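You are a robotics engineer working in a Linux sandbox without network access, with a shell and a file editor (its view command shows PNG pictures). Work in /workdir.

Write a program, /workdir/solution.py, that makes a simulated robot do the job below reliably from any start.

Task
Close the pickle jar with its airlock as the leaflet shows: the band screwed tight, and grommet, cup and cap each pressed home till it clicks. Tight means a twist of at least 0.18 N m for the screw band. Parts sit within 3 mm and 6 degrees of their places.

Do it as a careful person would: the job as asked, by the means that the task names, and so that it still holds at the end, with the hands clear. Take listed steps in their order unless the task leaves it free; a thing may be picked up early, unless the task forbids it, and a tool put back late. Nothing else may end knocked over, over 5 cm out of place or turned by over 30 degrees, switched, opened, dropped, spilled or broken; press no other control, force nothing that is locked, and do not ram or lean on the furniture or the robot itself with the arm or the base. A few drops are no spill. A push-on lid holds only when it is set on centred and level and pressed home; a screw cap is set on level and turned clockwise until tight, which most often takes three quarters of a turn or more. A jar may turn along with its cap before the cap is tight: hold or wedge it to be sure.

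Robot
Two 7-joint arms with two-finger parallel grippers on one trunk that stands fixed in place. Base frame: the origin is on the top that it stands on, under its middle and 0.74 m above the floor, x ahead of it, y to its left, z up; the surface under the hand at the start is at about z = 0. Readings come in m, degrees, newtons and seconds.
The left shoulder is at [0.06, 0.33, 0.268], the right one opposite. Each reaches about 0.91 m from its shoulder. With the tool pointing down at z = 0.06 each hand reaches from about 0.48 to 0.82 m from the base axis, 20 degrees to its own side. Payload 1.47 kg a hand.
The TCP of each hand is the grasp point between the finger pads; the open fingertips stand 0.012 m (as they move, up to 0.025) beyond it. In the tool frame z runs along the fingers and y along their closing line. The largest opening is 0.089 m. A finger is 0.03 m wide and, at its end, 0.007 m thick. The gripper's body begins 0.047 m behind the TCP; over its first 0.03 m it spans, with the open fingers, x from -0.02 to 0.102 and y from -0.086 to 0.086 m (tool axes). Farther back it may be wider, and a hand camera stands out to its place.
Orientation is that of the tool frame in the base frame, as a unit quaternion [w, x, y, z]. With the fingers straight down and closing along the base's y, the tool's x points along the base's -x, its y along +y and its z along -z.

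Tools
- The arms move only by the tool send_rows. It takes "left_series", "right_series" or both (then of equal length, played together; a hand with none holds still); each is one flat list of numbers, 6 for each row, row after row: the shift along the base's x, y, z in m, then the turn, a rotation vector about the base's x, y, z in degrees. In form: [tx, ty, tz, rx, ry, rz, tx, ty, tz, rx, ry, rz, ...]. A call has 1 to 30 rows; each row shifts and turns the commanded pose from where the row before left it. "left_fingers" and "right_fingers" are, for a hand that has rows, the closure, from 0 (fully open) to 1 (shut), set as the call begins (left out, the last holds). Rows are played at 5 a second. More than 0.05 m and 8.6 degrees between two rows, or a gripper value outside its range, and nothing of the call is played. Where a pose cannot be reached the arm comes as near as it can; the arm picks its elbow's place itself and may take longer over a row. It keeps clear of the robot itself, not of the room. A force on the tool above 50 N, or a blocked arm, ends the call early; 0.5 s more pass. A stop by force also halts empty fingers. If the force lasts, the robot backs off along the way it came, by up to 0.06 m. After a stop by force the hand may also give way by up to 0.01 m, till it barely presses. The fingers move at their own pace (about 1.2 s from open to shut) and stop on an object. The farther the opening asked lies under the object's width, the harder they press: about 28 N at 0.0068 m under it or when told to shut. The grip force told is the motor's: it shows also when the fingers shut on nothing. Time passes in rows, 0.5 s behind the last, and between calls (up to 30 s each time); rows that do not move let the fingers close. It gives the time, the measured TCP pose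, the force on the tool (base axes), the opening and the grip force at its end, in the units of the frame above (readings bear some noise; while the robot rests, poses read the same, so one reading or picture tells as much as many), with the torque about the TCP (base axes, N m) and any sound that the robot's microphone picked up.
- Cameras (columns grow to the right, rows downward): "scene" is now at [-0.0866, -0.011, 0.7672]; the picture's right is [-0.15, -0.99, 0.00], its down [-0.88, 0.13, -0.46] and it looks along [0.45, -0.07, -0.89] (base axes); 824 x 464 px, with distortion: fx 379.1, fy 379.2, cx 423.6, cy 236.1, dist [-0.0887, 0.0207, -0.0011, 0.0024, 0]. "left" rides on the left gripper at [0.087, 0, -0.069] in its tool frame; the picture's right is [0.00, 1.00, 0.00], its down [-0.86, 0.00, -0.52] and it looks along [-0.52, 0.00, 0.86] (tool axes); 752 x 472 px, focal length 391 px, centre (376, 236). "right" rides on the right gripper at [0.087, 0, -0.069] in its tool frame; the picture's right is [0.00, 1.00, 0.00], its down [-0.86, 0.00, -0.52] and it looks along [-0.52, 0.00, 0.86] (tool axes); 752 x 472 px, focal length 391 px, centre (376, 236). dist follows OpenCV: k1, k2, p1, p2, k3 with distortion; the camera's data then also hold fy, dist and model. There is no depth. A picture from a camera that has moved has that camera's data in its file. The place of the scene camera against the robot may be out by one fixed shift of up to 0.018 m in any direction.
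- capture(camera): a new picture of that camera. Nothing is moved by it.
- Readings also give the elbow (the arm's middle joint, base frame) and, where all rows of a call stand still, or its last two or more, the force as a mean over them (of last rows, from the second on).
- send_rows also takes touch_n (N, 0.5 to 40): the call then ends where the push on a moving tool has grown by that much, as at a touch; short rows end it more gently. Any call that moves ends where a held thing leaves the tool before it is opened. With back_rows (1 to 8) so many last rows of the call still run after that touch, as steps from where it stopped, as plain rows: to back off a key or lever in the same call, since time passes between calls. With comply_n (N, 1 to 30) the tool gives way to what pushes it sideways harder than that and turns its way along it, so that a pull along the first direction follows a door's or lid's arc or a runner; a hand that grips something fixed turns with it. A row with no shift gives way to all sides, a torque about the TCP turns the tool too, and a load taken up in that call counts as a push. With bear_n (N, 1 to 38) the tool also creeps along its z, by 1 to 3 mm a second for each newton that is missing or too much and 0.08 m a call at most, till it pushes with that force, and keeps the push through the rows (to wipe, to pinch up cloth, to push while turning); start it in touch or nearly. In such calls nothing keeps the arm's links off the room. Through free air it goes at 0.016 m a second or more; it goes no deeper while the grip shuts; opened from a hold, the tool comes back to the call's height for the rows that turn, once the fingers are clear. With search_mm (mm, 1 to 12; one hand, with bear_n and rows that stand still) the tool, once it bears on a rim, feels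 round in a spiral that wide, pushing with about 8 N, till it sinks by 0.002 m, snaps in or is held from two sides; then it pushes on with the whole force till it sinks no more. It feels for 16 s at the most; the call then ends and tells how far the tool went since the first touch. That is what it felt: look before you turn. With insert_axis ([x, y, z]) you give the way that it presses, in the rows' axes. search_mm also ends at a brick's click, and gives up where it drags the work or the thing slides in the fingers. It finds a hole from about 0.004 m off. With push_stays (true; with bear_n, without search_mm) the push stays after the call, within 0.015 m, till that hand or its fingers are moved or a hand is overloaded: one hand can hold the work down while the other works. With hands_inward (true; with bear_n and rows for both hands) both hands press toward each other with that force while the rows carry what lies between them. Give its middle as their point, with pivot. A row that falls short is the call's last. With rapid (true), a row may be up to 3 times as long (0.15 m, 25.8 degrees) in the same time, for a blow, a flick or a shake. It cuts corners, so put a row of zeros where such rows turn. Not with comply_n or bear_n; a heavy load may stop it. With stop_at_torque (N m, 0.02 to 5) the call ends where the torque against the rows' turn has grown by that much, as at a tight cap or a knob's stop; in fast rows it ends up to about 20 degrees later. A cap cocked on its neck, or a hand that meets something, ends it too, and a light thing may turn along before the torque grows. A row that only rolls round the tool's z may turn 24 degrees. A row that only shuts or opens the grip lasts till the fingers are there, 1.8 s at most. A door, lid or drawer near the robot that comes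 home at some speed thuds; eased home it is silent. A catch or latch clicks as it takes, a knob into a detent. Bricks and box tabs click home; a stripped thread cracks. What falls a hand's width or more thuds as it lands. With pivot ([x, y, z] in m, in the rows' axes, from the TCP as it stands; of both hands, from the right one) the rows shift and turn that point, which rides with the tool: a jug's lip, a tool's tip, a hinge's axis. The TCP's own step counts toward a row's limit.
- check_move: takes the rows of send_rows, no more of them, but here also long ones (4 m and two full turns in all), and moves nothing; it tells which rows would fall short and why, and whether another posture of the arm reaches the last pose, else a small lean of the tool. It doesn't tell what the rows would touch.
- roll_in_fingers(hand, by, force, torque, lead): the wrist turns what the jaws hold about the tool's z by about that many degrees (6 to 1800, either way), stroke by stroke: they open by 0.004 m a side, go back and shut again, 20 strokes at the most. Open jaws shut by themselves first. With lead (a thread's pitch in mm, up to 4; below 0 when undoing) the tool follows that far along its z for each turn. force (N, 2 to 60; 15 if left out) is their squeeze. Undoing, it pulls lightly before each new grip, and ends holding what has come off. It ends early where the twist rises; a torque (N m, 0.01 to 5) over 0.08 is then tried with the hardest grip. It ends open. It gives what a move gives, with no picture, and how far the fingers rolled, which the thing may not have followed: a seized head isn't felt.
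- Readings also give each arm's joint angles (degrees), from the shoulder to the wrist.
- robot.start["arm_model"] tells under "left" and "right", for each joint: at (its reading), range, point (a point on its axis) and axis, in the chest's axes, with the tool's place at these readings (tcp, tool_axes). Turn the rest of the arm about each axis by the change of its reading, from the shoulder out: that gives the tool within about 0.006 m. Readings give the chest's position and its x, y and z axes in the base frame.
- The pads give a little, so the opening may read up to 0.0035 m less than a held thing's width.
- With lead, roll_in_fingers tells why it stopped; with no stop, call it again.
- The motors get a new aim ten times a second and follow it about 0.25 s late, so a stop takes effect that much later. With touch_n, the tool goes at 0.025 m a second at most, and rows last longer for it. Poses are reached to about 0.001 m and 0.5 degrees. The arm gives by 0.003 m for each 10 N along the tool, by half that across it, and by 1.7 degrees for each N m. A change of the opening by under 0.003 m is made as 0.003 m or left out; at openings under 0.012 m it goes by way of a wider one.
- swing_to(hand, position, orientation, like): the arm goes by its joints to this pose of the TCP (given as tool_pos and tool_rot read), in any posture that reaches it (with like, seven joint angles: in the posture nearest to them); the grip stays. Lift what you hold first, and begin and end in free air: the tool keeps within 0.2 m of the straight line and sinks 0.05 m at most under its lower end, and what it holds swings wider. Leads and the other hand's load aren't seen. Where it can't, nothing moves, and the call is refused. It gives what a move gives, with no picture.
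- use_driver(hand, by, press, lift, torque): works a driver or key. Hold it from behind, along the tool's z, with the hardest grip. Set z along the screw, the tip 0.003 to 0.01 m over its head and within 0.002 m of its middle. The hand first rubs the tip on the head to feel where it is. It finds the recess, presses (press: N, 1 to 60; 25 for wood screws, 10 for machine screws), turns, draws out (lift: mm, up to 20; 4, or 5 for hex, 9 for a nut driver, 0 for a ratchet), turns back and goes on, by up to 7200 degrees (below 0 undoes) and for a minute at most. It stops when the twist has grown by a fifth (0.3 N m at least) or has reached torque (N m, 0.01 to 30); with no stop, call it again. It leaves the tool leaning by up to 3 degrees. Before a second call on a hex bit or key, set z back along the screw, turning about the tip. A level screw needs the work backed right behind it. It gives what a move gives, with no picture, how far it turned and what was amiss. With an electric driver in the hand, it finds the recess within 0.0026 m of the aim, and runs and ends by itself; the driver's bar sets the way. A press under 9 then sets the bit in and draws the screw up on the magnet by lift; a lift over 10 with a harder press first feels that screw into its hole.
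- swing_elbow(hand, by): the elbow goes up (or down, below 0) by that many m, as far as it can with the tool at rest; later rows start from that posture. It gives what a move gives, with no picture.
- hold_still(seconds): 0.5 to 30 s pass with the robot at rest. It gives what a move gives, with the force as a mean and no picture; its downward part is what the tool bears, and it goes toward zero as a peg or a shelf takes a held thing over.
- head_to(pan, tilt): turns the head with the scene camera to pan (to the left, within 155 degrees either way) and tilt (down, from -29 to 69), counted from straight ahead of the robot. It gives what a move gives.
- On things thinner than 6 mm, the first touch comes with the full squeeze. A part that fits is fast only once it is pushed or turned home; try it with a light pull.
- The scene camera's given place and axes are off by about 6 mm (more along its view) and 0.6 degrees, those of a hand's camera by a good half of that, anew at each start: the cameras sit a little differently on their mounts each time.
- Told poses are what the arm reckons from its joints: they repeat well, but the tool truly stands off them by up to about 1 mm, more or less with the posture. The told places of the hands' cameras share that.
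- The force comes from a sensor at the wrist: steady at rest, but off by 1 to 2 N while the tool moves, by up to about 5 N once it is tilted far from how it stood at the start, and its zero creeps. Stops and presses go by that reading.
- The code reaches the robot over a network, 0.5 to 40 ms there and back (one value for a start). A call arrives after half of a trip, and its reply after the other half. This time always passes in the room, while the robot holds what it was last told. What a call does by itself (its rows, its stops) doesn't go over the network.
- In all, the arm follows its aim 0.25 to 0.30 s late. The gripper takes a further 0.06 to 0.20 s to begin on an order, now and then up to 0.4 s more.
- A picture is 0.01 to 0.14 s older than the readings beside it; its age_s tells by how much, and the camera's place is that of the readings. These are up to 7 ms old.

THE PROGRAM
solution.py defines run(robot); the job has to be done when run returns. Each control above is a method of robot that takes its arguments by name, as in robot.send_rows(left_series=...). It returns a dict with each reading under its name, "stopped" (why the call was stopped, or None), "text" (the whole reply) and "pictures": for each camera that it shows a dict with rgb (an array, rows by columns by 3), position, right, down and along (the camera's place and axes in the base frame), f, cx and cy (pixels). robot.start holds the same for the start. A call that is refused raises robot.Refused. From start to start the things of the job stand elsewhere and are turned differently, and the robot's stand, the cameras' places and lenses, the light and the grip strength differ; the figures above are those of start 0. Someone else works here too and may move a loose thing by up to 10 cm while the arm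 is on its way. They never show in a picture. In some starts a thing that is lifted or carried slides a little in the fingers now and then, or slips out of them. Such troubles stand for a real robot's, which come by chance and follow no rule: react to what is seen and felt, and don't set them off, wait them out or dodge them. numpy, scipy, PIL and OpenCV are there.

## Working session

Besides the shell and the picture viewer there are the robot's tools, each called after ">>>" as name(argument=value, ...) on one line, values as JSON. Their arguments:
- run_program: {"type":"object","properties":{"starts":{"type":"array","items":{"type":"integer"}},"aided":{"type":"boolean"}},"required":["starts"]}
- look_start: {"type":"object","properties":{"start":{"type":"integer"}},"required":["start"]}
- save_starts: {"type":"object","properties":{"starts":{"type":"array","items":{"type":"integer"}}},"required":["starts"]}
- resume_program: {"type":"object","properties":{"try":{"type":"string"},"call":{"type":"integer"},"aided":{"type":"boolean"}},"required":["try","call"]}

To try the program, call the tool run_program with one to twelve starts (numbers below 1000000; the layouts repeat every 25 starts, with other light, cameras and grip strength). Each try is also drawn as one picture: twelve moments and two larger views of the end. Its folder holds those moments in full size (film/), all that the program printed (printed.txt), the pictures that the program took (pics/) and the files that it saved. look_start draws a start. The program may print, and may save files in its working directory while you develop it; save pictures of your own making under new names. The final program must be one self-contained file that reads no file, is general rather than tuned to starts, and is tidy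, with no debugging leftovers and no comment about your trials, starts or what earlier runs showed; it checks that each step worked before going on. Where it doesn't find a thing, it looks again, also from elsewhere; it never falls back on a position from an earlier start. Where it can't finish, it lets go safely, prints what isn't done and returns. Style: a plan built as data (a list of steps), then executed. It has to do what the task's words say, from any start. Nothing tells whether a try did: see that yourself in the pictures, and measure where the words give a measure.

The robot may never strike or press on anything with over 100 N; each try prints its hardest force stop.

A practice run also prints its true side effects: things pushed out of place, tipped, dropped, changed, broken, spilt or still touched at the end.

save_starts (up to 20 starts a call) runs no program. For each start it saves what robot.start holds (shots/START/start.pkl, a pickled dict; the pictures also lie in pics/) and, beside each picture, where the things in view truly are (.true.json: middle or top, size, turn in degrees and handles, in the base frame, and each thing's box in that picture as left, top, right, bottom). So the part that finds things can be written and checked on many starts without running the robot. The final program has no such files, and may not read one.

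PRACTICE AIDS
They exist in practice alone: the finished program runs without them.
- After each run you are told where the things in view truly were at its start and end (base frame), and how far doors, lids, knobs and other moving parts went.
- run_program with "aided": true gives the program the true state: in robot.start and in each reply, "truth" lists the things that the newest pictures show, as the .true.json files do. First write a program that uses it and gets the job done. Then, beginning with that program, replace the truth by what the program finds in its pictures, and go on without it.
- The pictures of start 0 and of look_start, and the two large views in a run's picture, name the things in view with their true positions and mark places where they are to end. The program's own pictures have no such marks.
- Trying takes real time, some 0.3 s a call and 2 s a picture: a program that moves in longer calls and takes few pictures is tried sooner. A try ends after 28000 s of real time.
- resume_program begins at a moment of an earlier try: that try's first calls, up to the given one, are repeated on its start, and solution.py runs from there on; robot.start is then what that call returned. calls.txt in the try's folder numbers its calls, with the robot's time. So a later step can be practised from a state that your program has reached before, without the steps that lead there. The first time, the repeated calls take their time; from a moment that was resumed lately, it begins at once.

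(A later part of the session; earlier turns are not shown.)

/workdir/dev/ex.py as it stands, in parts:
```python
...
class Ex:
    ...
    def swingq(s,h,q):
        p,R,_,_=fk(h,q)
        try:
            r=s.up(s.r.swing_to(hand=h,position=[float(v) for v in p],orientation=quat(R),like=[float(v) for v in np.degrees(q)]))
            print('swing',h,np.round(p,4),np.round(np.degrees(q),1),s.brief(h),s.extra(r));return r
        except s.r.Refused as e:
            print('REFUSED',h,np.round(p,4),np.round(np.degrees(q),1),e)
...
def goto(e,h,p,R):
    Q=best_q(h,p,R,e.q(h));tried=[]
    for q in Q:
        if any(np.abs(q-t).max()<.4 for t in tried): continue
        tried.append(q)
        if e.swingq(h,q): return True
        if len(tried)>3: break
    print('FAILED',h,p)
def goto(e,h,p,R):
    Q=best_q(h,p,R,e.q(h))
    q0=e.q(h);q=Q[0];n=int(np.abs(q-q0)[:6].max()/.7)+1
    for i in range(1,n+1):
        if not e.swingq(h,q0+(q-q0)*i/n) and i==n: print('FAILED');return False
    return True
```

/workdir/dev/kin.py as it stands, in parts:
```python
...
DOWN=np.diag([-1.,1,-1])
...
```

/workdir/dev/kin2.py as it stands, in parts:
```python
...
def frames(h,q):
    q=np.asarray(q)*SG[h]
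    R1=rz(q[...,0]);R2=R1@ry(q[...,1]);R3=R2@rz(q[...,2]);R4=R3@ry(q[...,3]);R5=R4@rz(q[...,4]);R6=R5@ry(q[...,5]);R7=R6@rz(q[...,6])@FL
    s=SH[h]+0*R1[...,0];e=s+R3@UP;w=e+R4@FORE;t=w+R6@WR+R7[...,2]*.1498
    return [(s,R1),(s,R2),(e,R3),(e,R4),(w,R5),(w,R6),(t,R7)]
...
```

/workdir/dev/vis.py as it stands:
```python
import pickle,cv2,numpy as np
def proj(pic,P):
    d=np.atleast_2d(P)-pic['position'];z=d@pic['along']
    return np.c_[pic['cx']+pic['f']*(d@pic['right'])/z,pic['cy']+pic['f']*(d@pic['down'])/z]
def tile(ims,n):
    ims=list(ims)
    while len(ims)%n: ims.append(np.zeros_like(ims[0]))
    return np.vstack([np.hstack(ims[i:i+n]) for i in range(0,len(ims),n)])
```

```bash
cd /workdir; cat runs/009_start0/printed.txt | cut -c1-330
```

```text
none False -90 0.06
False -90 0.2 swing to r 0.20000000000000012 [-98. -60.   7. 165.   6.  75. 174.] refused [-97. -70.   6. 168.   5.  82. 174.] short: row 19, 20, 21, 22, 23, 24, 25, 26, 27, 28 (row 19: the arm would meet the robot's body; short by 0.01 m and 0.0 degrees; no clear posture reaches the last pose from here)
False 0 0.06 swing to r 0.20000000000000012 [-76. -43. -24. 181. -25.  42. 106.] refused None short: row 20, 21, 22, 23, 24, 25, 26, 27, 28 (row 20: joint 4 at its end (1 is at the shoulder); short by 0.006 m and 0.0 degrees; no clear posture reaches the last pose from he
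False 0 0.2 swing to r 0.17000000000000015 [-90. -69.  -0. 168.  -0.  82.  90.] refused [-90. -80.   0. 170.   0.  90.  90.] short: row 21, 22, 23, 24, 25, 26, 27, 28 (row 21: the arm would meet the robot's body; short by 0.008 m and 0.0 degrees; no clear posture reaches the last pose from here)
False 90 0.06 swing to r 0.20000000000000012 [-104.  -43.   24.  181.   24.   41.  -15.] refused None short: row 20, 21, 22, 23, 24, 25, 26, 27, 28 (row 20: joint 4 at its end (1 is at the shoulder); short by 0.006 m and 0.0 degrees; no clear posture reaches the last pose from he
False 90 0.2 swing to r 0.17000000000000015 [-89. -70.  -1. 168.  -1.  82.   1.] refused [-91. -80.   0. 170.   0.  90.  -1.] short: row 24, 25, 26, 27, 28 (row 24: the arm would meet the robot's body; short by 0.005 m and 0.0 degrees; no clear posture reaches the last pose from here; it does with the t
False 180 0.06 swing to r 0.20000000000000012 [-104.  -43.   24.  181.   24.   42. -104.] refused None short: row 20, 21, 22, 23, 24, 25, 26, 27, 28 (row 20: joint 4 at its end (1 is at the shoulder); short by 0.006 m and 0.0 degrees; no clear posture reaches the last pose from he
False 180 0.2 swing to r 0.17000000000000015 [-87. -70.  -2. 168.  -2.  82. -87.] refused [-90. -80.  -0. 170.  -0.  90. -90.] short: row 21, 22, 23, 24, 25, 26, 27, 28 (row 21: the arm would meet the robot's body; short by 0.008 m and 0.0 degrees; no clear posture reaches the last pose from here)
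False -135 0.06 swing to r 0.20000000000000012 [-104.  -42.   24.  181.   24.   41. -150.] refused None short: row 20, 21, 22, 23, 24, 25, 26, 27, 28 (row 20: joint 4 at its end (1 is at the shoulder); short by 0.006 m and 0.0 degrees; no clear posture reaches the last pose from he
False -135 0.2 swing to r 0.17000000000000015 [ -88.  -70.   -1.  168.   -1.   82. -133.] refused [ -90.  -80.   -0.  170.   -0.   90. -135.] short: row 24, 25, 26, 27, 28 (row 24: the arm would meet the robot's body; short by 0.008 m and 0.0 degrees; no clear posture reaches the last pose from here)
True -90 0.06 swing to r 0.26000000000000006 [ -72.    7.  -20.  141. -175.  -32.   -6.] refused None short: row 19, 20, 21, 22, 23, 24, 25, 26, 27, 28 (row 19: the arm would meet the robot's body; short by 0.005 m and 0.0 degrees; no clear posture reaches the last pose from here
True -90 0.2 swing to r None [ -70.   10.  -22.  110. -176.  -60.   -5.] refused None short: row 18, 19, 20, 21, 22, 23, 24, 25, 26, 27, 28 (row 18: the arm would meet the robot's body; short by 0.006 m and 0.0 degrees; no clear posture reaches the last pose from 
True 0 0.06 swing to r 0.26000000000000006 [-111.    7.   23.  141.  175.  -33.  -84.] refused None short: row 18, 19, 20, 21, 22, 23, 24, 25, 26, 27, 28 (row 18: the arm would meet the robot's body; short by 0.009 m and 0.0 degrees; no clear posture reaches the last pose from 
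True 0 0.2 swing to r None [-109.   10.   22.  110.  176.  -60.  -86.] refused None short: row 14, 15, 16, 17, 18, 19, 20, 21, 22, 23, 24, 25, 26, 27, 28 (row 14: the arm would meet the robot's body; short by 0.008 m and 0.0 degrees; no clear posture reaches the
True 90 0.06 swing to r 0.26000000000000006 [-111.    7.   23.  141.  174.  -33. -174.] refused None short: row 18, 19, 20, 21, 22, 23, 24, 25, 26, 27, 28 (row 18: the arm would meet the robot's body; short by 0.009 m and 0.0 degrees; no clear posture reaches the last pose from 
True 90 0.2 swing to r None [-110.   10.   23.  110.  175.  -61. -175.] refused None short: row 17, 18, 19, 20, 21, 22, 23, 24, 25, 26, 27, 28 (row 17: the arm would meet the robot's body; short by 0.009 m and 0.0 degrees; no clear posture reaches the last pose f
True 180 0.06 swing to r 0.26000000000000006 [ -67.    7.  -26.  141. -174.  -33.   83.] refused None short: row 22, 23, 24, 25, 26, 27, 28 (row 22: the arm would meet the robot's body; short by 0.01 m and 0.0 degrees; no clear posture reaches the last pose from here)
True 180 0.2 swing to r None [ -65.   10.  -28.  110. -174.  -60.   84.] refused None short: row 20, 21, 22, 23, 24, 25, 26, 27, 28 (row 20: the arm would meet the robot's body; short by 0.006 m and 0.0 degrees; no clear posture reaches the last pose from here)
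True -135 0.06 swing to r 0.26000000000000006 [ -67.    7.  -25.  141. -174.  -33.   38.] refused None short: row 25, 26, 27, 28 (row 25: the arm would meet the robot's body; short by 0.01 m and 0.0 degrees; no clear posture reaches the last pose from here)
True -135 0.2 swing to r None [ -66.   10.  -27.  110. -174.  -60.   40.] refused None short: row 24, 25, 26, 27, 28 (row 24: the arm would meet the robot's body; short by 0.009 m and 0.0 degrees; no clear posture reaches the last pose from here)
```

```bash
cd /workdir; cat > solution.py <<'E'
import sys
sys.path.insert(0,'/workdir/dev')
from ex import *
import io,contextlib
def run(robot):
    e=Ex(robot);rng=np.random.default_rng(0);h='right';rec=[]
    goto(e,'left',[.2,.7,.36],DOWN)
    def sw(q):
        q0=e.q(h);t0=e.last['time_s']
        with contextlib.redirect_stdout(io.StringIO()): r=e.swingq(h,q)
        rec.append((q0,q,None if r is None else e.q(h),e.last['stopped'],e.last['time_s']-t0));return r is not None
    n=0
    while n<250:
        q0=e.q(h)
        q=q0+rng.uniform(-1,1,7)*np.radians([35,25,35,25,50,40,120])*rng.choice([.4,1])
        if not((q>kin2.LO+.1)&(q<kin2.HI-.1)).all(): continue
        F=kin2.frames(h,q);p,R=F[-1]
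        if p[2]<.33 or p[2]>.55 or R[2,2]>0.1 or q[3]<1.3 or q[3]>2.9 or abs(q[2])>1.2 or p[0]<.1 or p[1]>.1 or F[2][0][2]<.4: continue
        if np.hypot(p[0]-.06,p[1]+.33)<.25: continue
        n+=1;sw(q)
    pickle.dump(rec,open('rec.pkl','wb'))
E
```

```text
(no output)
```

>>> run_program(starts=[0])

```text
start 0: the program ran to its end; ended at 398 s after 253 calls; force stops 0; side effects: none; picture: runs/010_start0/film.png
truly, at the start (base frame, m): pickle jar middle [0.244, -0.091, 0.07], turned -93.0 degrees; pickle guard middle [0.195, 0.051, 0.021], turned -165.0 degrees; rubber seal middle [0.224, 0.114, 0.014], turned -84.0 degrees; airlock lid middle [0.216, 0.193, 0.019], turned -84.0 degrees; screw band middle [0.208, 0.275, 0.019], turned -84.0 degrees; rubber grommet middle [0.175, -0.224, 0.019], turned -173.0 degrees; airlock cup middle [0.263, -0.328, 0.019], turned -28.0 degrees; vented cap middle [0.264, -0.434, 0.007], turned 2.0 degrees; airlock leaflet middle [0.494, -0.074, 0.133], turned -104.0 degrees; lid board middle [0.22, 0.153, 0.005], turned -84.0 degrees; airlock board middle [0.182, -0.355, 0.012], turned -90.0 degrees
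truly, at the end (base frame, m): pickle jar middle [0.244, -0.091, 0.07], turned -93.0 degrees; pickle guard middle [0.195, 0.051, 0.021], turned -165.0 degrees; rubber seal middle [0.224, 0.114, 0.014], turned -84.0 degrees; airlock lid middle [0.216, 0.193, 0.019], turned -84.0 degrees; screw band middle [0.208, 0.275, 0.019], turned -84.0 degrees; rubber grommet middle [0.175, -0.224, 0.019], turned -173.0 degrees; airlock cup middle [0.263, -0.328, 0.019], turned -28.0 degrees; vented cap middle [0.264, -0.434, 0.007], turned 2.0 degrees; airlock board middle [0.182, -0.355, 0.012], turned -90.0 degrees
truly, parts that move: vacuum jar lid turns from 0 (shut) to 100 (open) degrees: 0 at the start, 0 to 0 on the way, 0 at the end
swing left [0.5215 0.2517 0.3137] [  7.   -2.2   2.7 105.4  -0.2  76.9 -50.2] t=2.4 p=[0.5217, 0.2518, 0.3137] F=[0.2, -0.7, 0.3] M=[0.09, 0.03, 0.0] w=0.0888 g=0.1 q=[23.9, -2.2, -13.9, 105.3, -0.6, 77.0, -49.8] stop=None 
swing left [0.4354 0.5451 0.3389] [-30.9  -9.    1.2 108.5  -0.2  80.5  30.3] t=4.7 p=[0.4356, 0.5452, 0.3391] F=[0.0, -0.4, -0.3] M=[0.06, -0.01, -0.01] w=0.0888 g=0.0 q=[-29.3, -8.8, -0.3, 108.3, -0.4, 80.7, 30.4] stop=None 
swing left [0.2  0.7  0.36] [-6.880e+01 -1.570e+01 -4.000e-01  1.115e+02 -1.000e-01  8.420e+01
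  1.108e+02] t=7.0 p=[0.1995, 0.7003, 0.3604] F=[0.1, -0.1, -0.2] M=[0.02, 0.01, 0.0] w=0.0888 g=0.0 q=[-67.5, -15.6, -1.5, 111.3, -0.5, 84.4, 111.2] stop=None
```

```bash
cd /workdir/dev; python3 -c "
import pickle,numpy as np
from kin2 import *
np.set_printoptions(precision=0,suppress=True,linewidth=200)
rec=pickle.load(open('../runs/010_start0/rec.pkl','rb'))
print(len(rec),sum(r[2] is None for r in rec),[r[3] for r in rec if r[3]])
dev=[]
def feat(q0,q):
    Q=q0+(q-q0)*np.linspace(0,1,30)[:,None];p,R=frames('right',Q)[-1]
    return 'sink %.3f'%(min(p[0,2],p[-1,2])-p[:,2].min()),'tilt',np.degrees(np.arccos(-R[[0,15,-1],2,2])),p[-1]*1000
for q0,q,r,s,t in rec:
    if r is None: print('R',np.degrees(q0),np.degrees(q),*feat(q0,q))
    else:
        d=np.degrees(abs(r-q).max());dev.append(d)
        if d>6: print('D',np.degrees(q0),np.degrees(q),np.degrees(r),t,*feat(q0,q))
print(np.percentile(dev,[50,75,90,95,100]))
" | cut -c1-220 | tail -50
```

```text
250 0 []
D [-55. -42.  61. 103.  24.  89. 114.] [-50. -49.  58. 108. -24.  76.  -6.] [-28. -27.  54. 106. -46.  90.  10.] 2.700000000000003 sink 0.000 tilt [16. 43. 68.] [ 448. -255.  530.]
D [-85. -26.  54. 129.  72.  10.  20.] [-60. -50.  33. 153.  80. -20. -98.] [ -29.  -40.   13.  150.   80.  -42. -109.] 3.3000000000000114 sink 0.000 tilt [62. 74. 86.] [ 326. -616.  492.]
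D [   0.  -53.   26.  159.   90.  -13. -101.] [  -4.  -51.   18.  158.   80.   -6. -132.] [  -2.  -51.   16.  160.   74.   -7. -127.] 1.3000000000000114 sink 0.000 tilt [77. 76. 74.] [ 456. -347.  423.]
D [  -8.  -40.   24.  143.   64.   -8. -138.] [  -1.  -34.   30.  146.   78.  -10. -153.] [  -1.  -35.   29.  150.   61.  -10. -137.] 1.6999999999999886 sink 0.000 tilt [80. 75. 71.] [ 507. -206.  417.]
D [-62. -14.  12. 112. 146. -35. -96.] [ -71.   -9.   16.  112.  126.  -20. -143.] [ -64.   -9.   11.  113.  121.  -21. -138.] 2.4000000000000057 sink 0.000 tilt [56. 62. 67.] [ 277. -837.  436.]
D [ -51.  -12.   15.  107.  120.  -30. -121.] [ -63.   -7.   13.   99.  120.  -32. -113.] [ -56.   -7.    7.   99.  118.  -32. -112.] 1.0999999999999943 sink 0.000 tilt [72. 73. 74.] [ 278. -838.  536.]
D [-48.  -3.  16. 100. 116. -26. -73.] [ -51.    0.   25.  107.  111.  -10. -107.] [-44.  -0.  18. 110. 100. -10. -96.] 1.299999999999983 sink 0.000 tilt [73. 71. 69.] [ 560. -698.  422.]
D [ -14.   -3.   38.  115.   87.   -8. -128.] [-32.  -3.  35. 114.  73.   9. -52.] [-25.  -3.  28. 114.  72.   8. -51.] 2.299999999999983 sink 0.000 tilt [68. 68. 67.] [ 689. -325.  434.]
D [-36.  -4.  41. 117.  77.   6. -24.] [-66.   2.  63. 110.  72.  -9. -34.] [-39.   1.  34. 110.  71.  -8. -33.] 2.0 sink 0.000 tilt [65. 68. 72.] [ 684. -484.  458.]
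D [ 20. -22.  13. 145. -15.  -1. 114.] [ 26. -24.  12. 138.  -7.  -8. 139.] [ 26. -24.  14. 138.   3.  -8. 131.] 1.200000000000017 sink 0.000 tilt [57. 65. 73.] [463.  22. 483.]
D [-34.  -9.  15. 106. -24.  70. -53.] [-45.  -9.   7. 112. -16.  73. -99.] [-38.  -8.   1. 112. -17.  74. -98.] 2.4000000000000057 sink 0.000 tilt [29. 23. 17.] [ 383. -653.  332.]
D [-33. -27. -40. 132. -99. -18. 157.] [ -33.  -37.  -32.  140. -109.  -11.  158.] [ -33.  -37.  -32.  142. -102.  -11.  150.] 0.8999999999999773 sink 0.000 tilt [74. 74. 74.] [ 342. -677.  436.]
D [ -25.  -50.  -37.  141. -140.  -35.  151.] [ -58.  -62.  -11.  151. -164.  -31.  128.] [ -61.  -62.  -12.  152. -158.  -32.  121.] 1.5 sink 0.000 tilt [72. 66. 63.] [ 222. -564.  357.]
D [-48.  10.  51. 114. -59. -46.  20.] [-52.   6.  61. 121. -46. -47.  26.] [-46.   5.  54. 121. -46. -47.  27.] 1.0 sink 0.000 tilt [93. 94. 95.] [ 611. -100.  516.]
D [-46.   5.  54. 121. -46. -47.  27.] [-50.  -1.  25. 136. -38. -44.  34.] [-58.  -1.  33. 136. -38. -44.  34.] 1.3999999999999773 sink 0.000 tilt [95. 88. 83.] [ 625. -441.  414.]
D [-76. -26.  -2. 159. -14. -36.  -4.] [-47. -18.  -6. 137.  34. -11. -64.] [-50. -18.  -5. 138.  26. -11. -56.] 2.599999999999966 sink 0.000 tilt [82. 77. 70.] [ 327. -810.  442.]
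D [-24. -45.  39. 138. 156. -27. 129.] [-25. -60.  36. 148. 128. -39.  90.] [-16. -56.  34. 150. 119. -46.  98.] 1.3999999999999773 sink 0.000 tilt [65. 73. 83.] [ 323. -435.  465.]
[ 2.  3.  5.  7. 31.]
```

```bash
cd /workdir/dev; cat > t_sph.py <<'E'
from vis import *
from kin2 import *
ARM=[(0,0,0,-.22,.05),(0,0,0,-.15,.05),(0,0,0,-.08,.05),(0,0,0,0,.058),
(1,0,.075,0,.052),(1,0,.07,.06,.052),(1,0,.03,.13,.052),(1,0,0,.19,.048),
(2,-.0525,0,-.05,.048),(2,-.02,0,-.01,.052),(2,0,-.01,0,.052),
(3,0,-.07,0,.048),(3,-.04,-.06,.06,.048),(3,-.0775,-.02,.12,.046),(3,-.0775,0,.18,.044),
(4,0,0,-.13,.04),(4,0,.04,-.08,.04),(4,0,.065,-.03,.04),(4,0,.065,0,.04),
(5,0,0,0,.045),(5,-.04,0,0,.045),(5,-.076,0,0,.045),(5,-.076,0,.04,.042),(5,-.076,0,.075,.042)]
def draw(pic,rd):
    im=pic['rgb'][:,:,::-1].copy()
    for h in('left','right'):
        F=frames(h,np.radians(rd[h+'_joint angles']))
        for k,x,y,z,r in ARM:
            P=F[k][0]+F[k][1]@[x,y,z];d=(P-pic['position'])@pic['along']
            if d<.12: continue
            u=proj(pic,P)[0]
            if 'dist' in pic:
                n=(u-[pic['cx'],pic['cy']])/pic['f'];r2=n@n;u=n*(1+pic['dist'][0]*r2+pic['dist'][1]*r2*r2)*pic['f']+[pic['cx'],pic['cy']]
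            cv2.circle(im,tuple(int(v) for v in u),int(pic['f']*r/d),[(255,0,0),(0,160,0),(0,0,255)][k%3],1)
    return cv2.resize(im,(752,440))
ims=[]
for s in (1,3,9,15):
    d=pickle.load(open(f'../shots/{s}/start.pkl','rb'));ims.append(draw(d['pictures']['scene'],d))
L=pickle.load(open('../runs/006_start0/log.pkl','rb'))
ims.append(draw(L[-2]['pic'],L[-2]['read']))
L=pickle.load(open('../runs/008_start0/log.pkl','rb'))
ims.append(draw(L[0]['pic'],L[0]['read']))
cv2.imwrite('../tmp/a.png',tile(ims,2))
E
python3 t_sph.py
```

```text
(no output)
```

View /workdir/tmp/a.png

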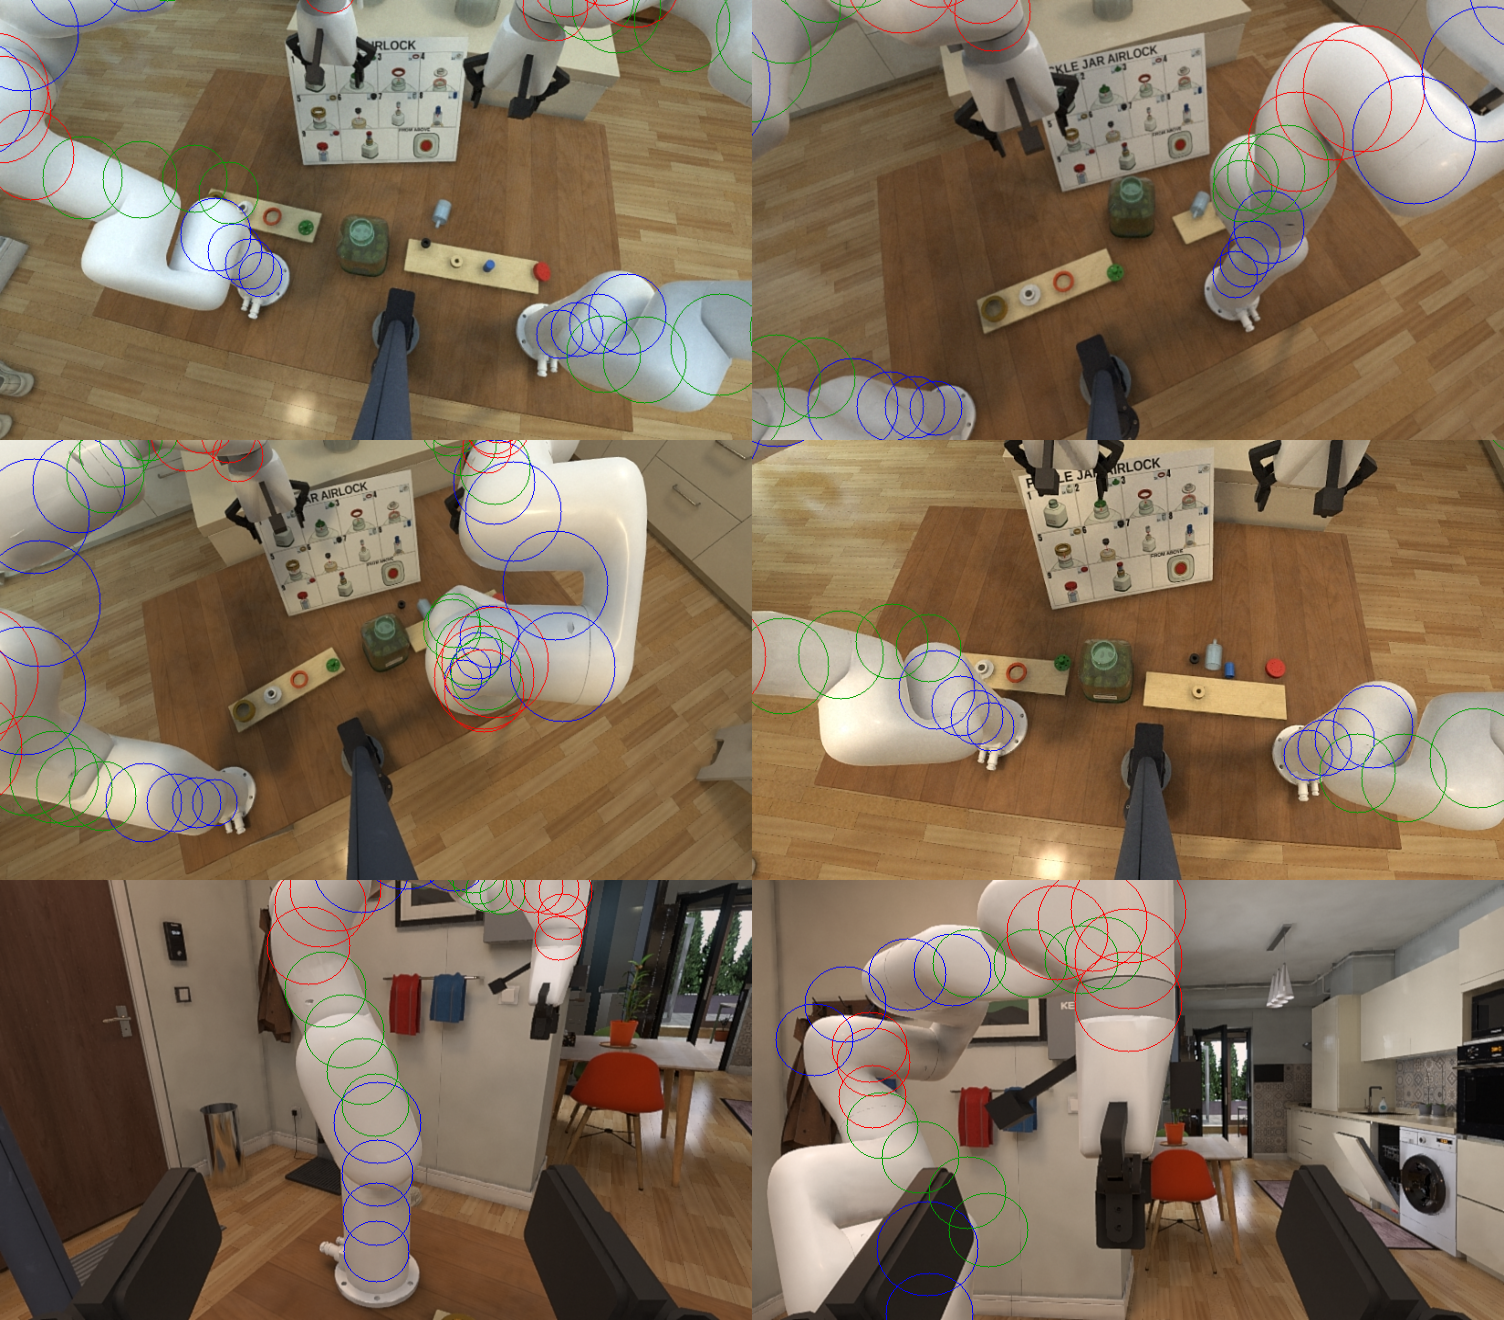

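```bash
cd /workdir; mkdir -p src; cat > src/a_geom.py <<'E'
"""Close the pickle jar with its airlock: find each part with the cameras, fit it and check it."""
from dataclasses import dataclass, field, replace

import cv2
import numpy as np
from scipy.spatial.transform import Rotation

# ----------------------------------------------------------------------------------------------
# Geometry and kinematics
# ----------------------------------------------------------------------------------------------
MM = 0.001
EX, EY, UP = np.eye(3)
HANDS = ("left", "right")
OTHER = {"left": "right", "right": "left"}
TOOL_DOWN = np.diag([-1.0, 1.0, -1.0])
OPEN = 0.0889

SHOULDER = {"left": np.array([0.06, 0.33, 0.268]), "right": np.array([0.06, -0.33, 0.268])}
JOINT_SIGN = {"left": np.array([-1.0, 1, -1, 1, -1, 1, -1]), "right": np.ones(7)}
JOINT_LOW = np.radians([-175, -116, -175, -3, -175, -95, -175])
JOINT_HIGH = np.radians([175, 118, 175, 181, 175, 178, 175])
UPPER_ARM = np.array([0.0525, 0, 0.293])
FOREARM = np.array([-0.0775, 0, 0.3425])
WRIST = np.array([-0.076, 0, 0.097])
FLANGE_TO_TCP = 0.1498
FLANGE_TO_TOOL = np.diag([-1.0, -1.0, 1.0])


def unit(v):
    v = np.asarray(v, float)
    return v / (np.linalg.norm(v, axis=-1, keepdims=True) + 1e-12)


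def norm(v):
    return np.linalg.norm(v, axis=-1)


def turn(axis, degrees):
    return Rotation.from_rotvec(unit(axis) * np.radians(degrees)).as_matrix()


def from_rotvec(v):
    return Rotation.from_rotvec(v).as_matrix()


def to_rotvec(R):
    return Rotation.from_matrix(R).as_rotvec()


def angle_between(a, b):
    return np.degrees(np.arctan2(norm(np.cross(a, b)), np.dot(a, b)))


def align(a, b):
    """The smallest rotation that takes direction a to direction b."""
    axis = np.cross(a, b)
    return turn(axis if norm(axis) > 1e-9 else across(a)[0], angle_between(a, b))


def across(axis):
    """Two unit vectors at right angles to an axis and to each other."""
    u = unit(np.cross(axis, EX if abs(axis[0]) < 0.8 else EY))
    return u, np.cross(axis, u)


def heading(degrees):
    return np.array([np.cos(np.radians(degrees)), np.sin(np.radians(degrees)), 0.0])


@dataclass
class Pose:
    p: np.ndarray
    R: np.ndarray

    def to_world(self, points):
        return points @ self.R.T + self.p

    def to_local(self, points):
        return (points - self.p) @ self.R

    def shifted(self, by):
        return Pose(self.p + by, self.R)

    def toward(self, other, share):
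        return Pose(self.p + share * (other.p - self.p), from_rotvec(share * to_rotvec(other.R @ self.R.T)) @ self.R)


def planar_turns(angles, i, j):
    R = np.zeros(np.shape(angles) + (3, 3))
    R[..., 3 - i - j, 3 - i - j] = 1
    R[..., i, i] = R[..., j, j] = np.cos(angles)
    R[..., j, i] = np.sin(angles)
    R[..., i, j] = -R[..., j, i]
    return R


def about_z(angles):
    return planar_turns(angles, 0, 1)


def about_y(angles):
    return planar_turns(angles, 2, 0)


def link_frames(hand, q):
    """Origins and axes of the seven links, the last being the tool, for one or many postures."""
    q = np.asarray(q) * JOINT_SIGN[hand]
    R = [about_z(q[..., 0])]
    for k in range(1, 7):
        R.append(R[-1] @ (about_y if k % 2 else about_z)(q[..., k]))
    R[6] = R[6] @ FLANGE_TO_TOOL
    shoulder = SHOULDER[hand] + 0 * R[0][..., 0]
    elbow = shoulder + R[2] @ UPPER_ARM
    wrist = elbow + R[3] @ FOREARM
    tcp = wrist + R[5] @ WRIST + R[6][..., 2] * FLANGE_TO_TCP
    return [shoulder, shoulder, elbow, elbow, wrist, wrist, tcp], R


def tool_pose(hand, q):
    origins, axes = link_frames(hand, q)
    return Pose(origins[6], axes[6])


def postures_for(hand, pose, samples=240):
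    """Elbow-up postures that reach a pose, in closed form for each angle of the last joint."""
    q7 = np.linspace(JOINT_LOW[6], JOINT_HIGH[6], samples)
    R6 = pose.R @ FLANGE_TO_TOOL @ about_z(-q7)
    wrist = pose.p - pose.R[:, 2] * FLANGE_TO_TCP - R6 @ WRIST - SHOULDER[hand]
    a, b = norm(UPPER_ARM), norm(FOREARM)
    bend = (norm(wrist) ** 2 - a * a - b * b) / (2 * a * b)
    near = np.abs(bend) < 1
    q7, R6, u = q7[near], R6[near], unit(wrist[near])
    q4 = np.arccos(bend[near]) + np.arctan2(*UPPER_ARM[::2]) - np.arctan2(*FOREARM[::2])
    R4 = about_y(q4)
    v = unit(UPPER_ARM + R4 @ FOREARM)
    vx = np.cross(EY, v)
    lean = (R6[:, :, 1] * u).sum(1)
    side = R6[:, :, 1] - lean[:, None] * u
    cos = -(R4[:, :, 2] * v).sum(1) * lean / ((R4[:, :, 2] * vx).sum(1) * norm(side) + 1e-12)
    sin, side = np.sqrt(np.clip(1 - cos ** 2, 0, 1)), unit(side)
    found = []
    for swivel in (1, -1):
        ux = cos[:, None] * side + swivel * sin[:, None] * np.cross(u, side)
        R3 = np.stack([ux, np.cross(u, ux), u], 2) @ np.stack([vx, EY + 0 * v, v], 1)
        M = np.swapaxes(R3 @ R4, 1, 2) @ R6
        q5, q6 = np.arctan2(-M[:, 0, 1], M[:, 1, 1]), np.arctan2(-M[:, 2, 0], M[:, 2, 2])
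        s = np.where(R3[:, 2, 0] < 0, 1.0, -1.0)
        q1, q3 = np.arctan2(s * R3[:, 1, 2], s * R3[:, 0, 2]), np.arctan2(s * R3[:, 2, 1], -s * R3[:, 2, 0])
        q2 = s * np.arccos(np.clip(R3[:, 2, 2], -1, 1))
        found.append(np.stack([q1, q2, q3, q4, q5, q6, q7], 1)[np.abs(cos) <= 1])
    Q = np.vstack(found) * JOINT_SIGN[hand]
    return Q[within_limits(Q) & (np.abs(Q[:, 4]) < np.radians(130))]


def within_limits(q, margin=np.radians(2.0)):
    return ((q > JOINT_LOW + margin) & (q < JOINT_HIGH - margin)).all(-1)


def follow_line(hand, q, goal):
    """Postures along a straight move, with the least joint motion as the arm makes it; None if it fails."""
    start = tool_pose(hand, q)
    steps = int(max(norm(goal.p - start.p) / 0.012, norm(to_rotvec(goal.R @ start.R.T)) / 0.1)) + 1
    path = [np.array(q)]
    for k in range(1, steps + 1):
        aim = start.toward(goal, k / steps)
        for _ in range(2):
            origins, R = link_frames(hand, q)
            axes = np.array([R[j][:, 1 if j % 2 else 2] for j in range(7)]) * JOINT_SIGN[hand][:, None]
            J = np.vstack([np.cross(axes, origins[6] - np.array(origins)).T, 0.3 * axes.T])
            error = np.r_[aim.p - origins[6], 0.3 * to_rotvec(aim.R @ R[6].T)]
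            q = q + J.T @ np.linalg.solve(J @ J.T + 1e-5 * np.eye(6), error)
        if norm(error) > 0.003 or not within_limits(q, np.radians(1.0)):
            return None
        path.append(q)
    return np.array(path)


def fingertip(width):
    """How far the fingertips stand beyond the TCP at an opening."""
    return np.sqrt(0.055 ** 2 - (width / 2 - 0.009) ** 2) - 0.03004
E
cat > src/c_space.py <<'E'


# ----------------------------------------------------------------------------------------------
# Room to move: the robot as balls, the things as distance fields
# ----------------------------------------------------------------------------------------------
ARM_BALLS = np.array([  # link, centre in the link's axes (right arm), radius
    (0, 0, 0, -.23, .05), (0, 0, 0, -.17, .048), (0, 0, 0, -.11, .048), (0, 0, 0, -.05, .052), (0, 0, 0, 0, .056),
    (1, 0, .07, 0, .052), (1, 0, .115, 0, .05), (1, 0, .11, .06, .05), (1, 0, .09, .12, .05), (1, 0, .02, .14, .05),
    (1, 0, 0, .19, .048), (2, -.0525, 0, -.05, .048), (2, -.02, 0, -.01, .052), (2, 0, -.02, 0, .052),
    (3, 0, -.10, 0, .048), (3, -.04, -.10, .06, .048), (3, -.0775, -.07, .11, .046), (3, -.0775, 0, .13, .046),
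    (3, -.0775, 0, .18, .044), (4, 0, 0, -.13, .042), (4, 0, .04, -.09, .04), (4, 0, .07, -.05, .04),
    (4, 0, .07, 0, .04), (5, 0, 0, 0, .046), (5, -.04, 0, .01, .046), (5, -.076, 0, 0, .046),
    (5, -.076, 0, .04, .042), (5, -.076, 0, .075, .042)])
BODY_BALLS = np.array(  # the gripper's body and camera: centre in the tool's axes, radius
    [(0, y, z, r) for y in (-.028, 0, .028) for z, r in ((-.07, .026), (-.095, .03), (-.125, .034))]
    + [(x, y, -.055, .009) for x in (-.014, .014) for y in (-.044, -.022, 0, .022, .044)]
    + [(-.044, 0, -.095, .022), (-.044, 0, -.115, .022), (-.05, 0, -.17, .018), (.094, 0, -.08, .025),
       (.07, 0, -.1, .012), (.05, 0, -.113, .012)])
MAST_BALLS = np.array([(0, 0, z, .028) for z in np.arange(.12, .76, .04)] + [(.01, 0, .05, .07), (-.05, 0, .8, .07)])


def finger_balls(width):
    """The fingers and their knuckles at an opening, in the tool's axes."""
    tip, y = fingertip(width), width / 2
    half = [(x, y + .0035, tip - z, .0035) for x in (-.012, -.006, 0, .006, .012) for z in (.0035, .009, .016, .024, .034)]
    half += [(x, y + .008, tip - z, .0045) for x in (-.0065, 0, .0065) for z in (.0165, .024, .033)]
    half += [(x, y + .011, tip - .046, .009) for x in (-.008, .008)]
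    corner = np.array([y + .036 + .1 * (OPEN - width), -.069 + .3 * (OPEN - width)])
    half += [(0, *((1 - s) * np.array([y + .013, tip - .046]) + s * corner), .01) for s in (.35, .7, 1)]
    half = np.array(half)
    return np.vstack([half, half * [1, -1, 1, 1]])


def hand_balls(width):
    return np.vstack([finger_balls(width), BODY_BALLS])


def arm_balls(hand, Q):
    origins, axes = link_frames(hand, Q)
    local = ARM_BALLS[:, 1:4] * [1, JOINT_SIGN[hand][0], 1]
    centres = [origins[int(k)] + axes[int(k)] @ c for k, c in zip(ARM_BALLS[:, 0], local)]
    return np.stack(centres, -2), origins[6], axes[6]


def box_distance(points, half, rounding=0.0):
    d = np.abs(points) - (np.asarray(half) - rounding)
    return norm(np.maximum(d, 0)) + np.minimum(d.max(-1), 0) - rounding


def ball_gap(a, a_radii, b, b_radii):
    return (norm(a[..., :, None, :] - b[..., None, :, :]) - a_radii[:, None] - b_radii).min((-1, -2))


class Space:
    """What one arm has to keep clear of. Each obstacle is a function from points to distances."""

    def __init__(self, hand, obstacles, other_posture):
        self.hand, self.obstacles = hand, obstacles
        centres, p, R = arm_balls(OTHER[hand], other_posture)
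        gripper = np.array([(0, y, z, .06) for y in (-.04, .04) for z in (-.02, -.09)] + [(.09, 0, -.08, .035)])
        self.foreign = np.vstack([np.c_[centres, ARM_BALLS[:, 4] + .015], MAST_BALLS,
                                  np.c_[gripper[:, :3] @ R.T + p, gripper[:, 3]]])

    def gap(self, points, radii):
        distance = points[..., 2]
        for obstacle in self.obstacles:
            distance = np.minimum(distance, obstacle(points))
        return (distance - radii).min(-1)

    def tool_gap(self, pose, balls):
        return self.gap(pose.to_world(balls[:, :3]), balls[:, 3])

    def arm_gap(self, Q):
        """Clearance of the arm's links from the room, and of arm and gripper from the robot itself."""
        centres, p, R = arm_balls(self.hand, Q)
        link, radii = ARM_BALLS[:, 0], ARM_BALLS[:, 4]
        rough = np.array([(0, y, z, r) for y, z, r in ((-.06, -.06, .025), (.06, -.06, .025), (0, -.09, .052),
                                                        (-.035, 0, .02), (.035, 0, .02))] + [(.094, 0, -.08, .025)])
        far = np.concatenate([centres[..., link >= 4, :], rough[:, :3] @ np.swapaxes(R, -1, -2) + p[..., None, :]], -2)
        far_radii = np.r_[radii[link >= 4], rough[:, 3]]
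        moving = link >= 1
        return np.minimum.reduce([
            self.gap(centres[..., link >= 2, :], radii[link >= 2]) - 0.015,
            ball_gap(far, far_radii, centres[..., link <= 1, :], radii[link <= 1]) - 0.008,
            ball_gap(centres[..., moving, :], radii[moving], self.foreign[:, :3], self.foreign[:, 3]) - 0.01,
            ball_gap(far[..., -len(rough):, :], rough[:, 3], self.foreign[:, :3], self.foreign[:, 3]) - 0.01])

    def path_gap(self, Q, balls):
        origins, axes = link_frames(self.hand, Q)
        points = balls[:, :3] @ np.swapaxes(axes[6], -1, -2) + origins[6][:, None]
        return self.arm_gap(Q), self.gap(points, balls[:, 3])

    def postures(self, pose, near, count=3):
        """A few clear and comfortable postures for a pose, with their costs, the best first."""
        Q = postures_for(self.hand, pose)
        if not len(Q):
            return []
        room = np.minimum(Q - JOINT_LOW, JOINT_HIGH - Q)
        cost = (12 * np.maximum(0, 0.25 - room) ** 2).sum(1) + 0.5 * Q[:, 2] ** 2 + 0.15 * Q[:, 4] ** 2
        cost += 0.06 * np.abs(Q - near).sum(1) + 3 * np.maximum(0, 0.6 - Q[:, 3]) + 2 * np.maximum(0, 0.3 - Q[:, 5])
        order = np.argsort(cost)[:60:2]
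        Q, gap = Q[order], self.arm_gap(Q[order])
        cost = cost[order] + 30 * np.maximum(0, 0.02 - gap)
        chosen = []
        for k in np.argsort(cost):
            if gap[k] > 0 and len(chosen) < count and all(np.abs(Q[k] - q).max() > 0.2 for _, q in chosen):
                chosen.append((cost[k], Q[k]))
        return chosen

    def swing_is_clear(self, a, b, balls, margin):
        steps = int(np.abs((b - a) * [1, 1, 1, 1, .6, .6, .3]).max() / 0.03) + 2
        arm, tool = self.path_gap(a + (b - a) * np.linspace(0, 1, steps)[:, None], balls)
        return arm.min() > min(0, arm[0], arm[-1]) - 0.003 and tool.min() > min(margin, tool[0], tool[-1]) - 0.002

    def route(self, a, b, balls, rng, margin=0.025):
        """Postures to swing through from a to b: directly, by raised postures, or by a random detour."""
        def clear(x, y):
            return self.swing_is_clear(x, y, balls, margin)

        def raised(q):
            pose = tool_pose(self.hand, q)
            outward = unit((pose.p - SHOULDER[self.hand]) * [1, 1, 0])
            options = [q]
            for up, out in ((.08, 0), (.08, .06), (.18, 0), (.18, .08), (.12, -.08), (.24, -.1)):
                path = follow_line(self.hand, q, pose.shifted(up * UP + out * outward))
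                if path is not None and clear(q, path[-1]):
                    options.append(path[-1])
            return options

        if clear(a, b):
            return [b]
        starts, ends = raised(a), raised(b)
        for i, j in sorted(np.ndindex(len(starts), len(ends)), key=sum)[1:]:
            if clear(starts[i], ends[j]):
                return [starts[i]] * (i > 0) + [ends[j]] * (j > 0) + [b]
        for _ in range(150):
            x, y = starts[rng.integers(len(starts))], ends[rng.integers(len(ends))]
            via = x + (y - x) * rng.uniform(0.2, 0.8) + rng.normal(0, 0.4, 7)
            if within_limits(via) and self.arm_gap(via) > 0 and clear(x, via) and clear(via, y):
                return [x] * (x is not a) + [via] + [y] * (y is not b) + [b]
        return None
E
cat > dev/load.py <<'E'
import glob
def load(*extra):
    ns={'__name__':'__main__'}
    for f in sorted(glob.glob('/workdir/src/*.py')):
        exec(compile(open(f).read(),f,'exec'),ns)
    return ns
E
cd dev; python3 -c "
from load import load
globals().update(load())
import time
np.set_printoptions(precision=0,suppress=True,linewidth=150)
PARK={'left':np.radians([-90,0,0,95,0,85,0]),'right':np.radians([-90,0,0,95,0,85,0])}
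for h in HANDS: print(tool_pose(h,PARK[h]).p*1000)
sp=Space('right',[],PARK['left'])
for z in (.06,.2):
  for yaw in (-90,0,90,180):
    for r in np.arange(.25,.1,-.01):
        P=sp.postures(Pose(np.array([.06,-.33-r,z]),turn(UP,yaw)@TOOL_DOWN),np.radians([-90,0,0,95,0,85,0]))
        if not P: break
        last=(r,P[0])
    print(z,yaw,round(last[0],2),round(last[1][0],2),np.degrees(last[1][1]))
t=time.time();P=sp.postures(Pose(np.array([.25,-.1,.2]),TOOL_DOWN),PARK['right']);print(time.time()-t)
t=time.time();print(sp.route(PARK['right'],P[0][1],hand_balls(OPEN),np.random.default_rng(0)));print(time.time()-t)
t=time.time();print(np.degrees(follow_line('right',P[0][1],Pose(np.array([.25,-.1,.1]),TOOL_DOWN))[[0,-1]]));print(time.time()-t)
"
```

```text
[ 60. 806. 362.]
[  60. -806.  362.]
0.06 -90 0.18 4.61 [ -2. -35. -68. 163. 130. -44.  65.]
0.06 0 0.14 4.68 [ -8. -42. -57. 171. 130. -47. -18.]
0.06 90 0.11 5.25 [  -8.  -51.  -52.  178.  130.  -52. -100.]
0.06 180 0.14 4.84 [ -8. -42. -57. 171. 130. -47. 162.]
0.2 -90 0.19 0.82 [-113.  -66.   18.  165.   17.   80.  162.]
0.2 0 0.15 0.91 [-110.  -79.   14.  169.   14.   89.   72.]
0.2 90 0.12 0.78 [-66. -89. -14. 171. -14.  99.  21.]
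0.2 180 0.15 0.92 [-68. -79. -16. 169. -15.  90. -71.]
0.002766132354736328
[array([ 1., -1.,  0.,  3.,  0.,  1., -2.])]
0.010124683380126953
[[  50.  -33.    0.  152.    0.   61. -130.]
 [  50.  -21.    0.  161.    0.   40. -130.]]
0.0037636756896972656
```

```bash
cd /workdir; cat > src/d_rig.py <<'E'


# ----------------------------------------------------------------------------------------------
# The robot's controls
# ----------------------------------------------------------------------------------------------
class Setback(Exception):
    """A step did not go as planned; it may be tried anew."""


def as_list(values):
    return [float(v) for v in np.ravel(values)]


class Rig:
    """Calls the robot and keeps its latest readings."""

    def __init__(self, robot):
        self.robot = robot
        self.state = dict(robot.start)
        self.reply = robot.start

    def call(self, control, **arguments):
        self.reply = getattr(self.robot, control)(**arguments)
        self.state.update(self.reply)
        return self.reply

    def pose(self, hand):
        w, x, y, z = self.state[hand + "_tool_rot"]
        return Pose(np.array(self.state[hand + "_tool_pos"]), Rotation.from_quat([x, y, z, w]).as_matrix())

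    def posture(self, hand):
        return np.radians(self.state[hand + "_joint angles"])

    def width(self, hand):
        return self.state[hand + "_width"]

    def force(self, hand):
        return np.array(self.state[hand + "_force"])

    def squeeze(self, hand):
        return self.state[hand + "_gripper_force"]

    def rows(self, hand, rows, width=None, **options):
        if width is not None:
            options[hand + "_fingers"] = float(np.clip(1 - width / OPEN, 0, 1))
        return self.call("send_rows", **{hand + "_series": as_list(rows)}, **options)

    def rows_to(self, hand, goal, step):
        now = self.pose(hand)
        shift, spin = goal.p - now.p, np.degrees(to_rotvec(goal.R @ now.R.T))
        count = min(int(max(norm(shift) / step, norm(spin) / 7)) + 1, 30)
        return np.tile(np.r_[shift, spin] / count, (count, 1))

    def line(self, hand, goal, step=0.025, **options):
        return self.rows(hand, self.rows_to(hand, goal, step), **options)

    def can_reach(self, hand, goal):
        reply = self.robot.check_move(**{hand + "_series": as_list(self.rows_to(hand, goal, 0.02))})
        return "fall short" not in reply["text"]

    def fingers(self, hand, width):
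        return self.rows(hand, np.zeros(6), width)

    def swing(self, hand, q):
        pose = tool_pose(hand, q)
        x, y, z, w = Rotation.from_matrix(pose.R).as_quat()
        try:
            reply = self.call("swing_to", hand=hand, position=as_list(pose.p), orientation=as_list([w, x, y, z]),
                              like=as_list(np.degrees(q)))
        except self.robot.Refused:
            return False
        return reply["stopped"] is None

    def swing_through(self, hand, route):
        """Follows a route in pieces short enough for the arm to keep to it."""
        for goal in route:
            start = self.posture(hand)
            pieces = int(np.abs(goal - start)[:6].max() / 0.9) + 1
            for k in range(1, pieces + 1):
                if not self.swing(hand, start + (goal - start) * k / pieces):
                    return False
        return True
E
cat > dev/common.py <<'E'
import sys,pickle,time
sys.path.insert(0,'/workdir/dev')
from load import load
globals().update({k:v for k,v in load().items() if not k.startswith('__')})
PARKQ=np.radians([-90,0,0,95,0,85,0])
CAMP=np.array([.087,0,-.069]);CAMA=np.array([-.518,0,.855])
def brief(rig,h):
    L=rig.state
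    ex=' | '.join(l for l in rig.reply['text'].split('\n') if not l.startswith(('time_s','left_','right_','chest','head pan','left joints allow','right joints allow')))
    return f"t={L['time_s']} p={L[h+'_tool_pos']} F={L[h+'_force']} M={L[h+'_moment']} w={L[h+'_width']} g={L[h+'_gripper_force']} {ex}"
def truth_obstacles(truth,skip=()):
    obs=[]
    for t in truth:
        if t['name'] in skip: continue
        c=np.array(t['centre']);R=turn(UP,t['yaw']);half=np.array(t['size'])/2
        if t['tilt']>5: half=np.array([half.max(),half.max(),(t['foot_top_z'][1]-t['foot_top_z'][0])/2])
        if 'leaflet' in t['name']:
            def f(P,c=c,R=R,half=half):
                L=(P-c)@R
                return np.maximum(box_distance(L,half),-(L[...,1]+half[1])*.9+(L[...,2]+half[2])*.35)
            obs.append(f)
        else: obs.append(lambda P,c=c,R=R,half=half:box_distance((P-c)@R,half))
    return obs
class Dev:
    def __init__(s,robot):
        s.rig=Rig(robot);s.log=[];s.rng=np.random.default_rng(0);s.truth={}
        s.note(robot.start)
    def note(s,r):
        for t in r.get('truth') or []: s.truth[t['name']]=t
    def space(s,h,skip=()): return Space(h,truth_obstacles(s.truth.values(),skip),s.rig.posture(OTHER[h]))
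    def goq(s,h,q):
        r=s.space(h).route(s.rig.posture(h),q,hand_balls(s.rig.width(h)),s.rng)
        return r is not None and s.rig.swing_through(h,r)
    def go(s,h,pose,margin=.008,maxcost=3):
        sp=s.space(h)
        if sp.tool_gap(pose,hand_balls(s.rig.width(h)))<margin: return False
        for c,q in sp.postures(pose,s.rig.posture(h)):
            if c<maxcost and s.goq(h,q): return True
        return False
    def cap(s,h,tag=''):
        r=s.rig.robot.capture(camera=h);s.note(r)
        s.log.append(dict(tag=tag,hand=h,pic=r['pictures'][h],read={k:v for k,v in s.rig.state.items() if k not in('pictures','text','truth','arm_model')},truth=r.get('truth')))
    def save(s): pickle.dump(s.log,open('log.pkl','wb'))
def view(target,az,off,dist):
    R=turn(UP,az)@turn(EY,31-off)@TOOL_DOWN
    return Pose(np.array(target)-R@CAMA*dist-R@CAMP,R)
E
cat > solution.py <<'E'
import sys
sys.path.insert(0,'/workdir/dev')
from common import *
def run(robot):
    d=Dev(robot);rig=d.rig
    for h in HANDS: print(d.goq(h,PARKQ))
    d.cap('scene','scene')
    for h,names in (('left',['pickle jar','pickle guard','rubber seal','airlock lid','screw band','rubber grommet']),('right',['pickle jar','airlock cup','vented cap','floating bell'])):
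        for az in (0,90,180,270):
            if d.go(h,view([.3,0 if h=='left' else -.3,0.05],az,20,.36)): d.cap(h,'far')
        if h=='left':
            p0=rig.pose(h)
            for k in range(3): rig.rows(h,np.zeros(6));print('zero',brief(rig,h),rig.state[h+'_tool_rot'])
            g=Pose(p0.p+[.02,.02,-.02],p0.R)
            for k in range(4): rig.line(h,g);print('corr',(rig.pose(h).p-g.p)*1000,np.degrees(to_rotvec(rig.pose(h).R@g.R.T)).round(2))
            for k in range(12): rig.rows(h,[.0003*(1 if k<6 else -1),0,0,0,0,0]);print('step',(rig.pose(h).p-g.p)*1000)
        for n in names:
            t=d.truth[n];c=np.array(t['centre']);dist=.135
            if n=='pickle jar': c=c+[0,0,.06];dist=.15
            for off,azs in ((3,(90,270)),(31,(0,90,180,270)),(62,(0,60,120,180,240,300))):
                for az in azs:
                    if d.go(h,view(c,az,off,dist)): d.cap(h,f'{n}|{off}|{az}')
        d.go(h,view([.33,.2 if h=='left' else -.45,0],90 if h=='left' else -90,31,.2))
        for w in (.089,.07,.055,.04,.02,0):
            rig.fingers(h,w);d.cap(h,f'w|{w}')
        rig.fingers(h,OPEN)
        d.goq(h,PARKQ)
    d.save()
    print([l['tag'] for l in d.log])
E
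```

```text
(no output)
```

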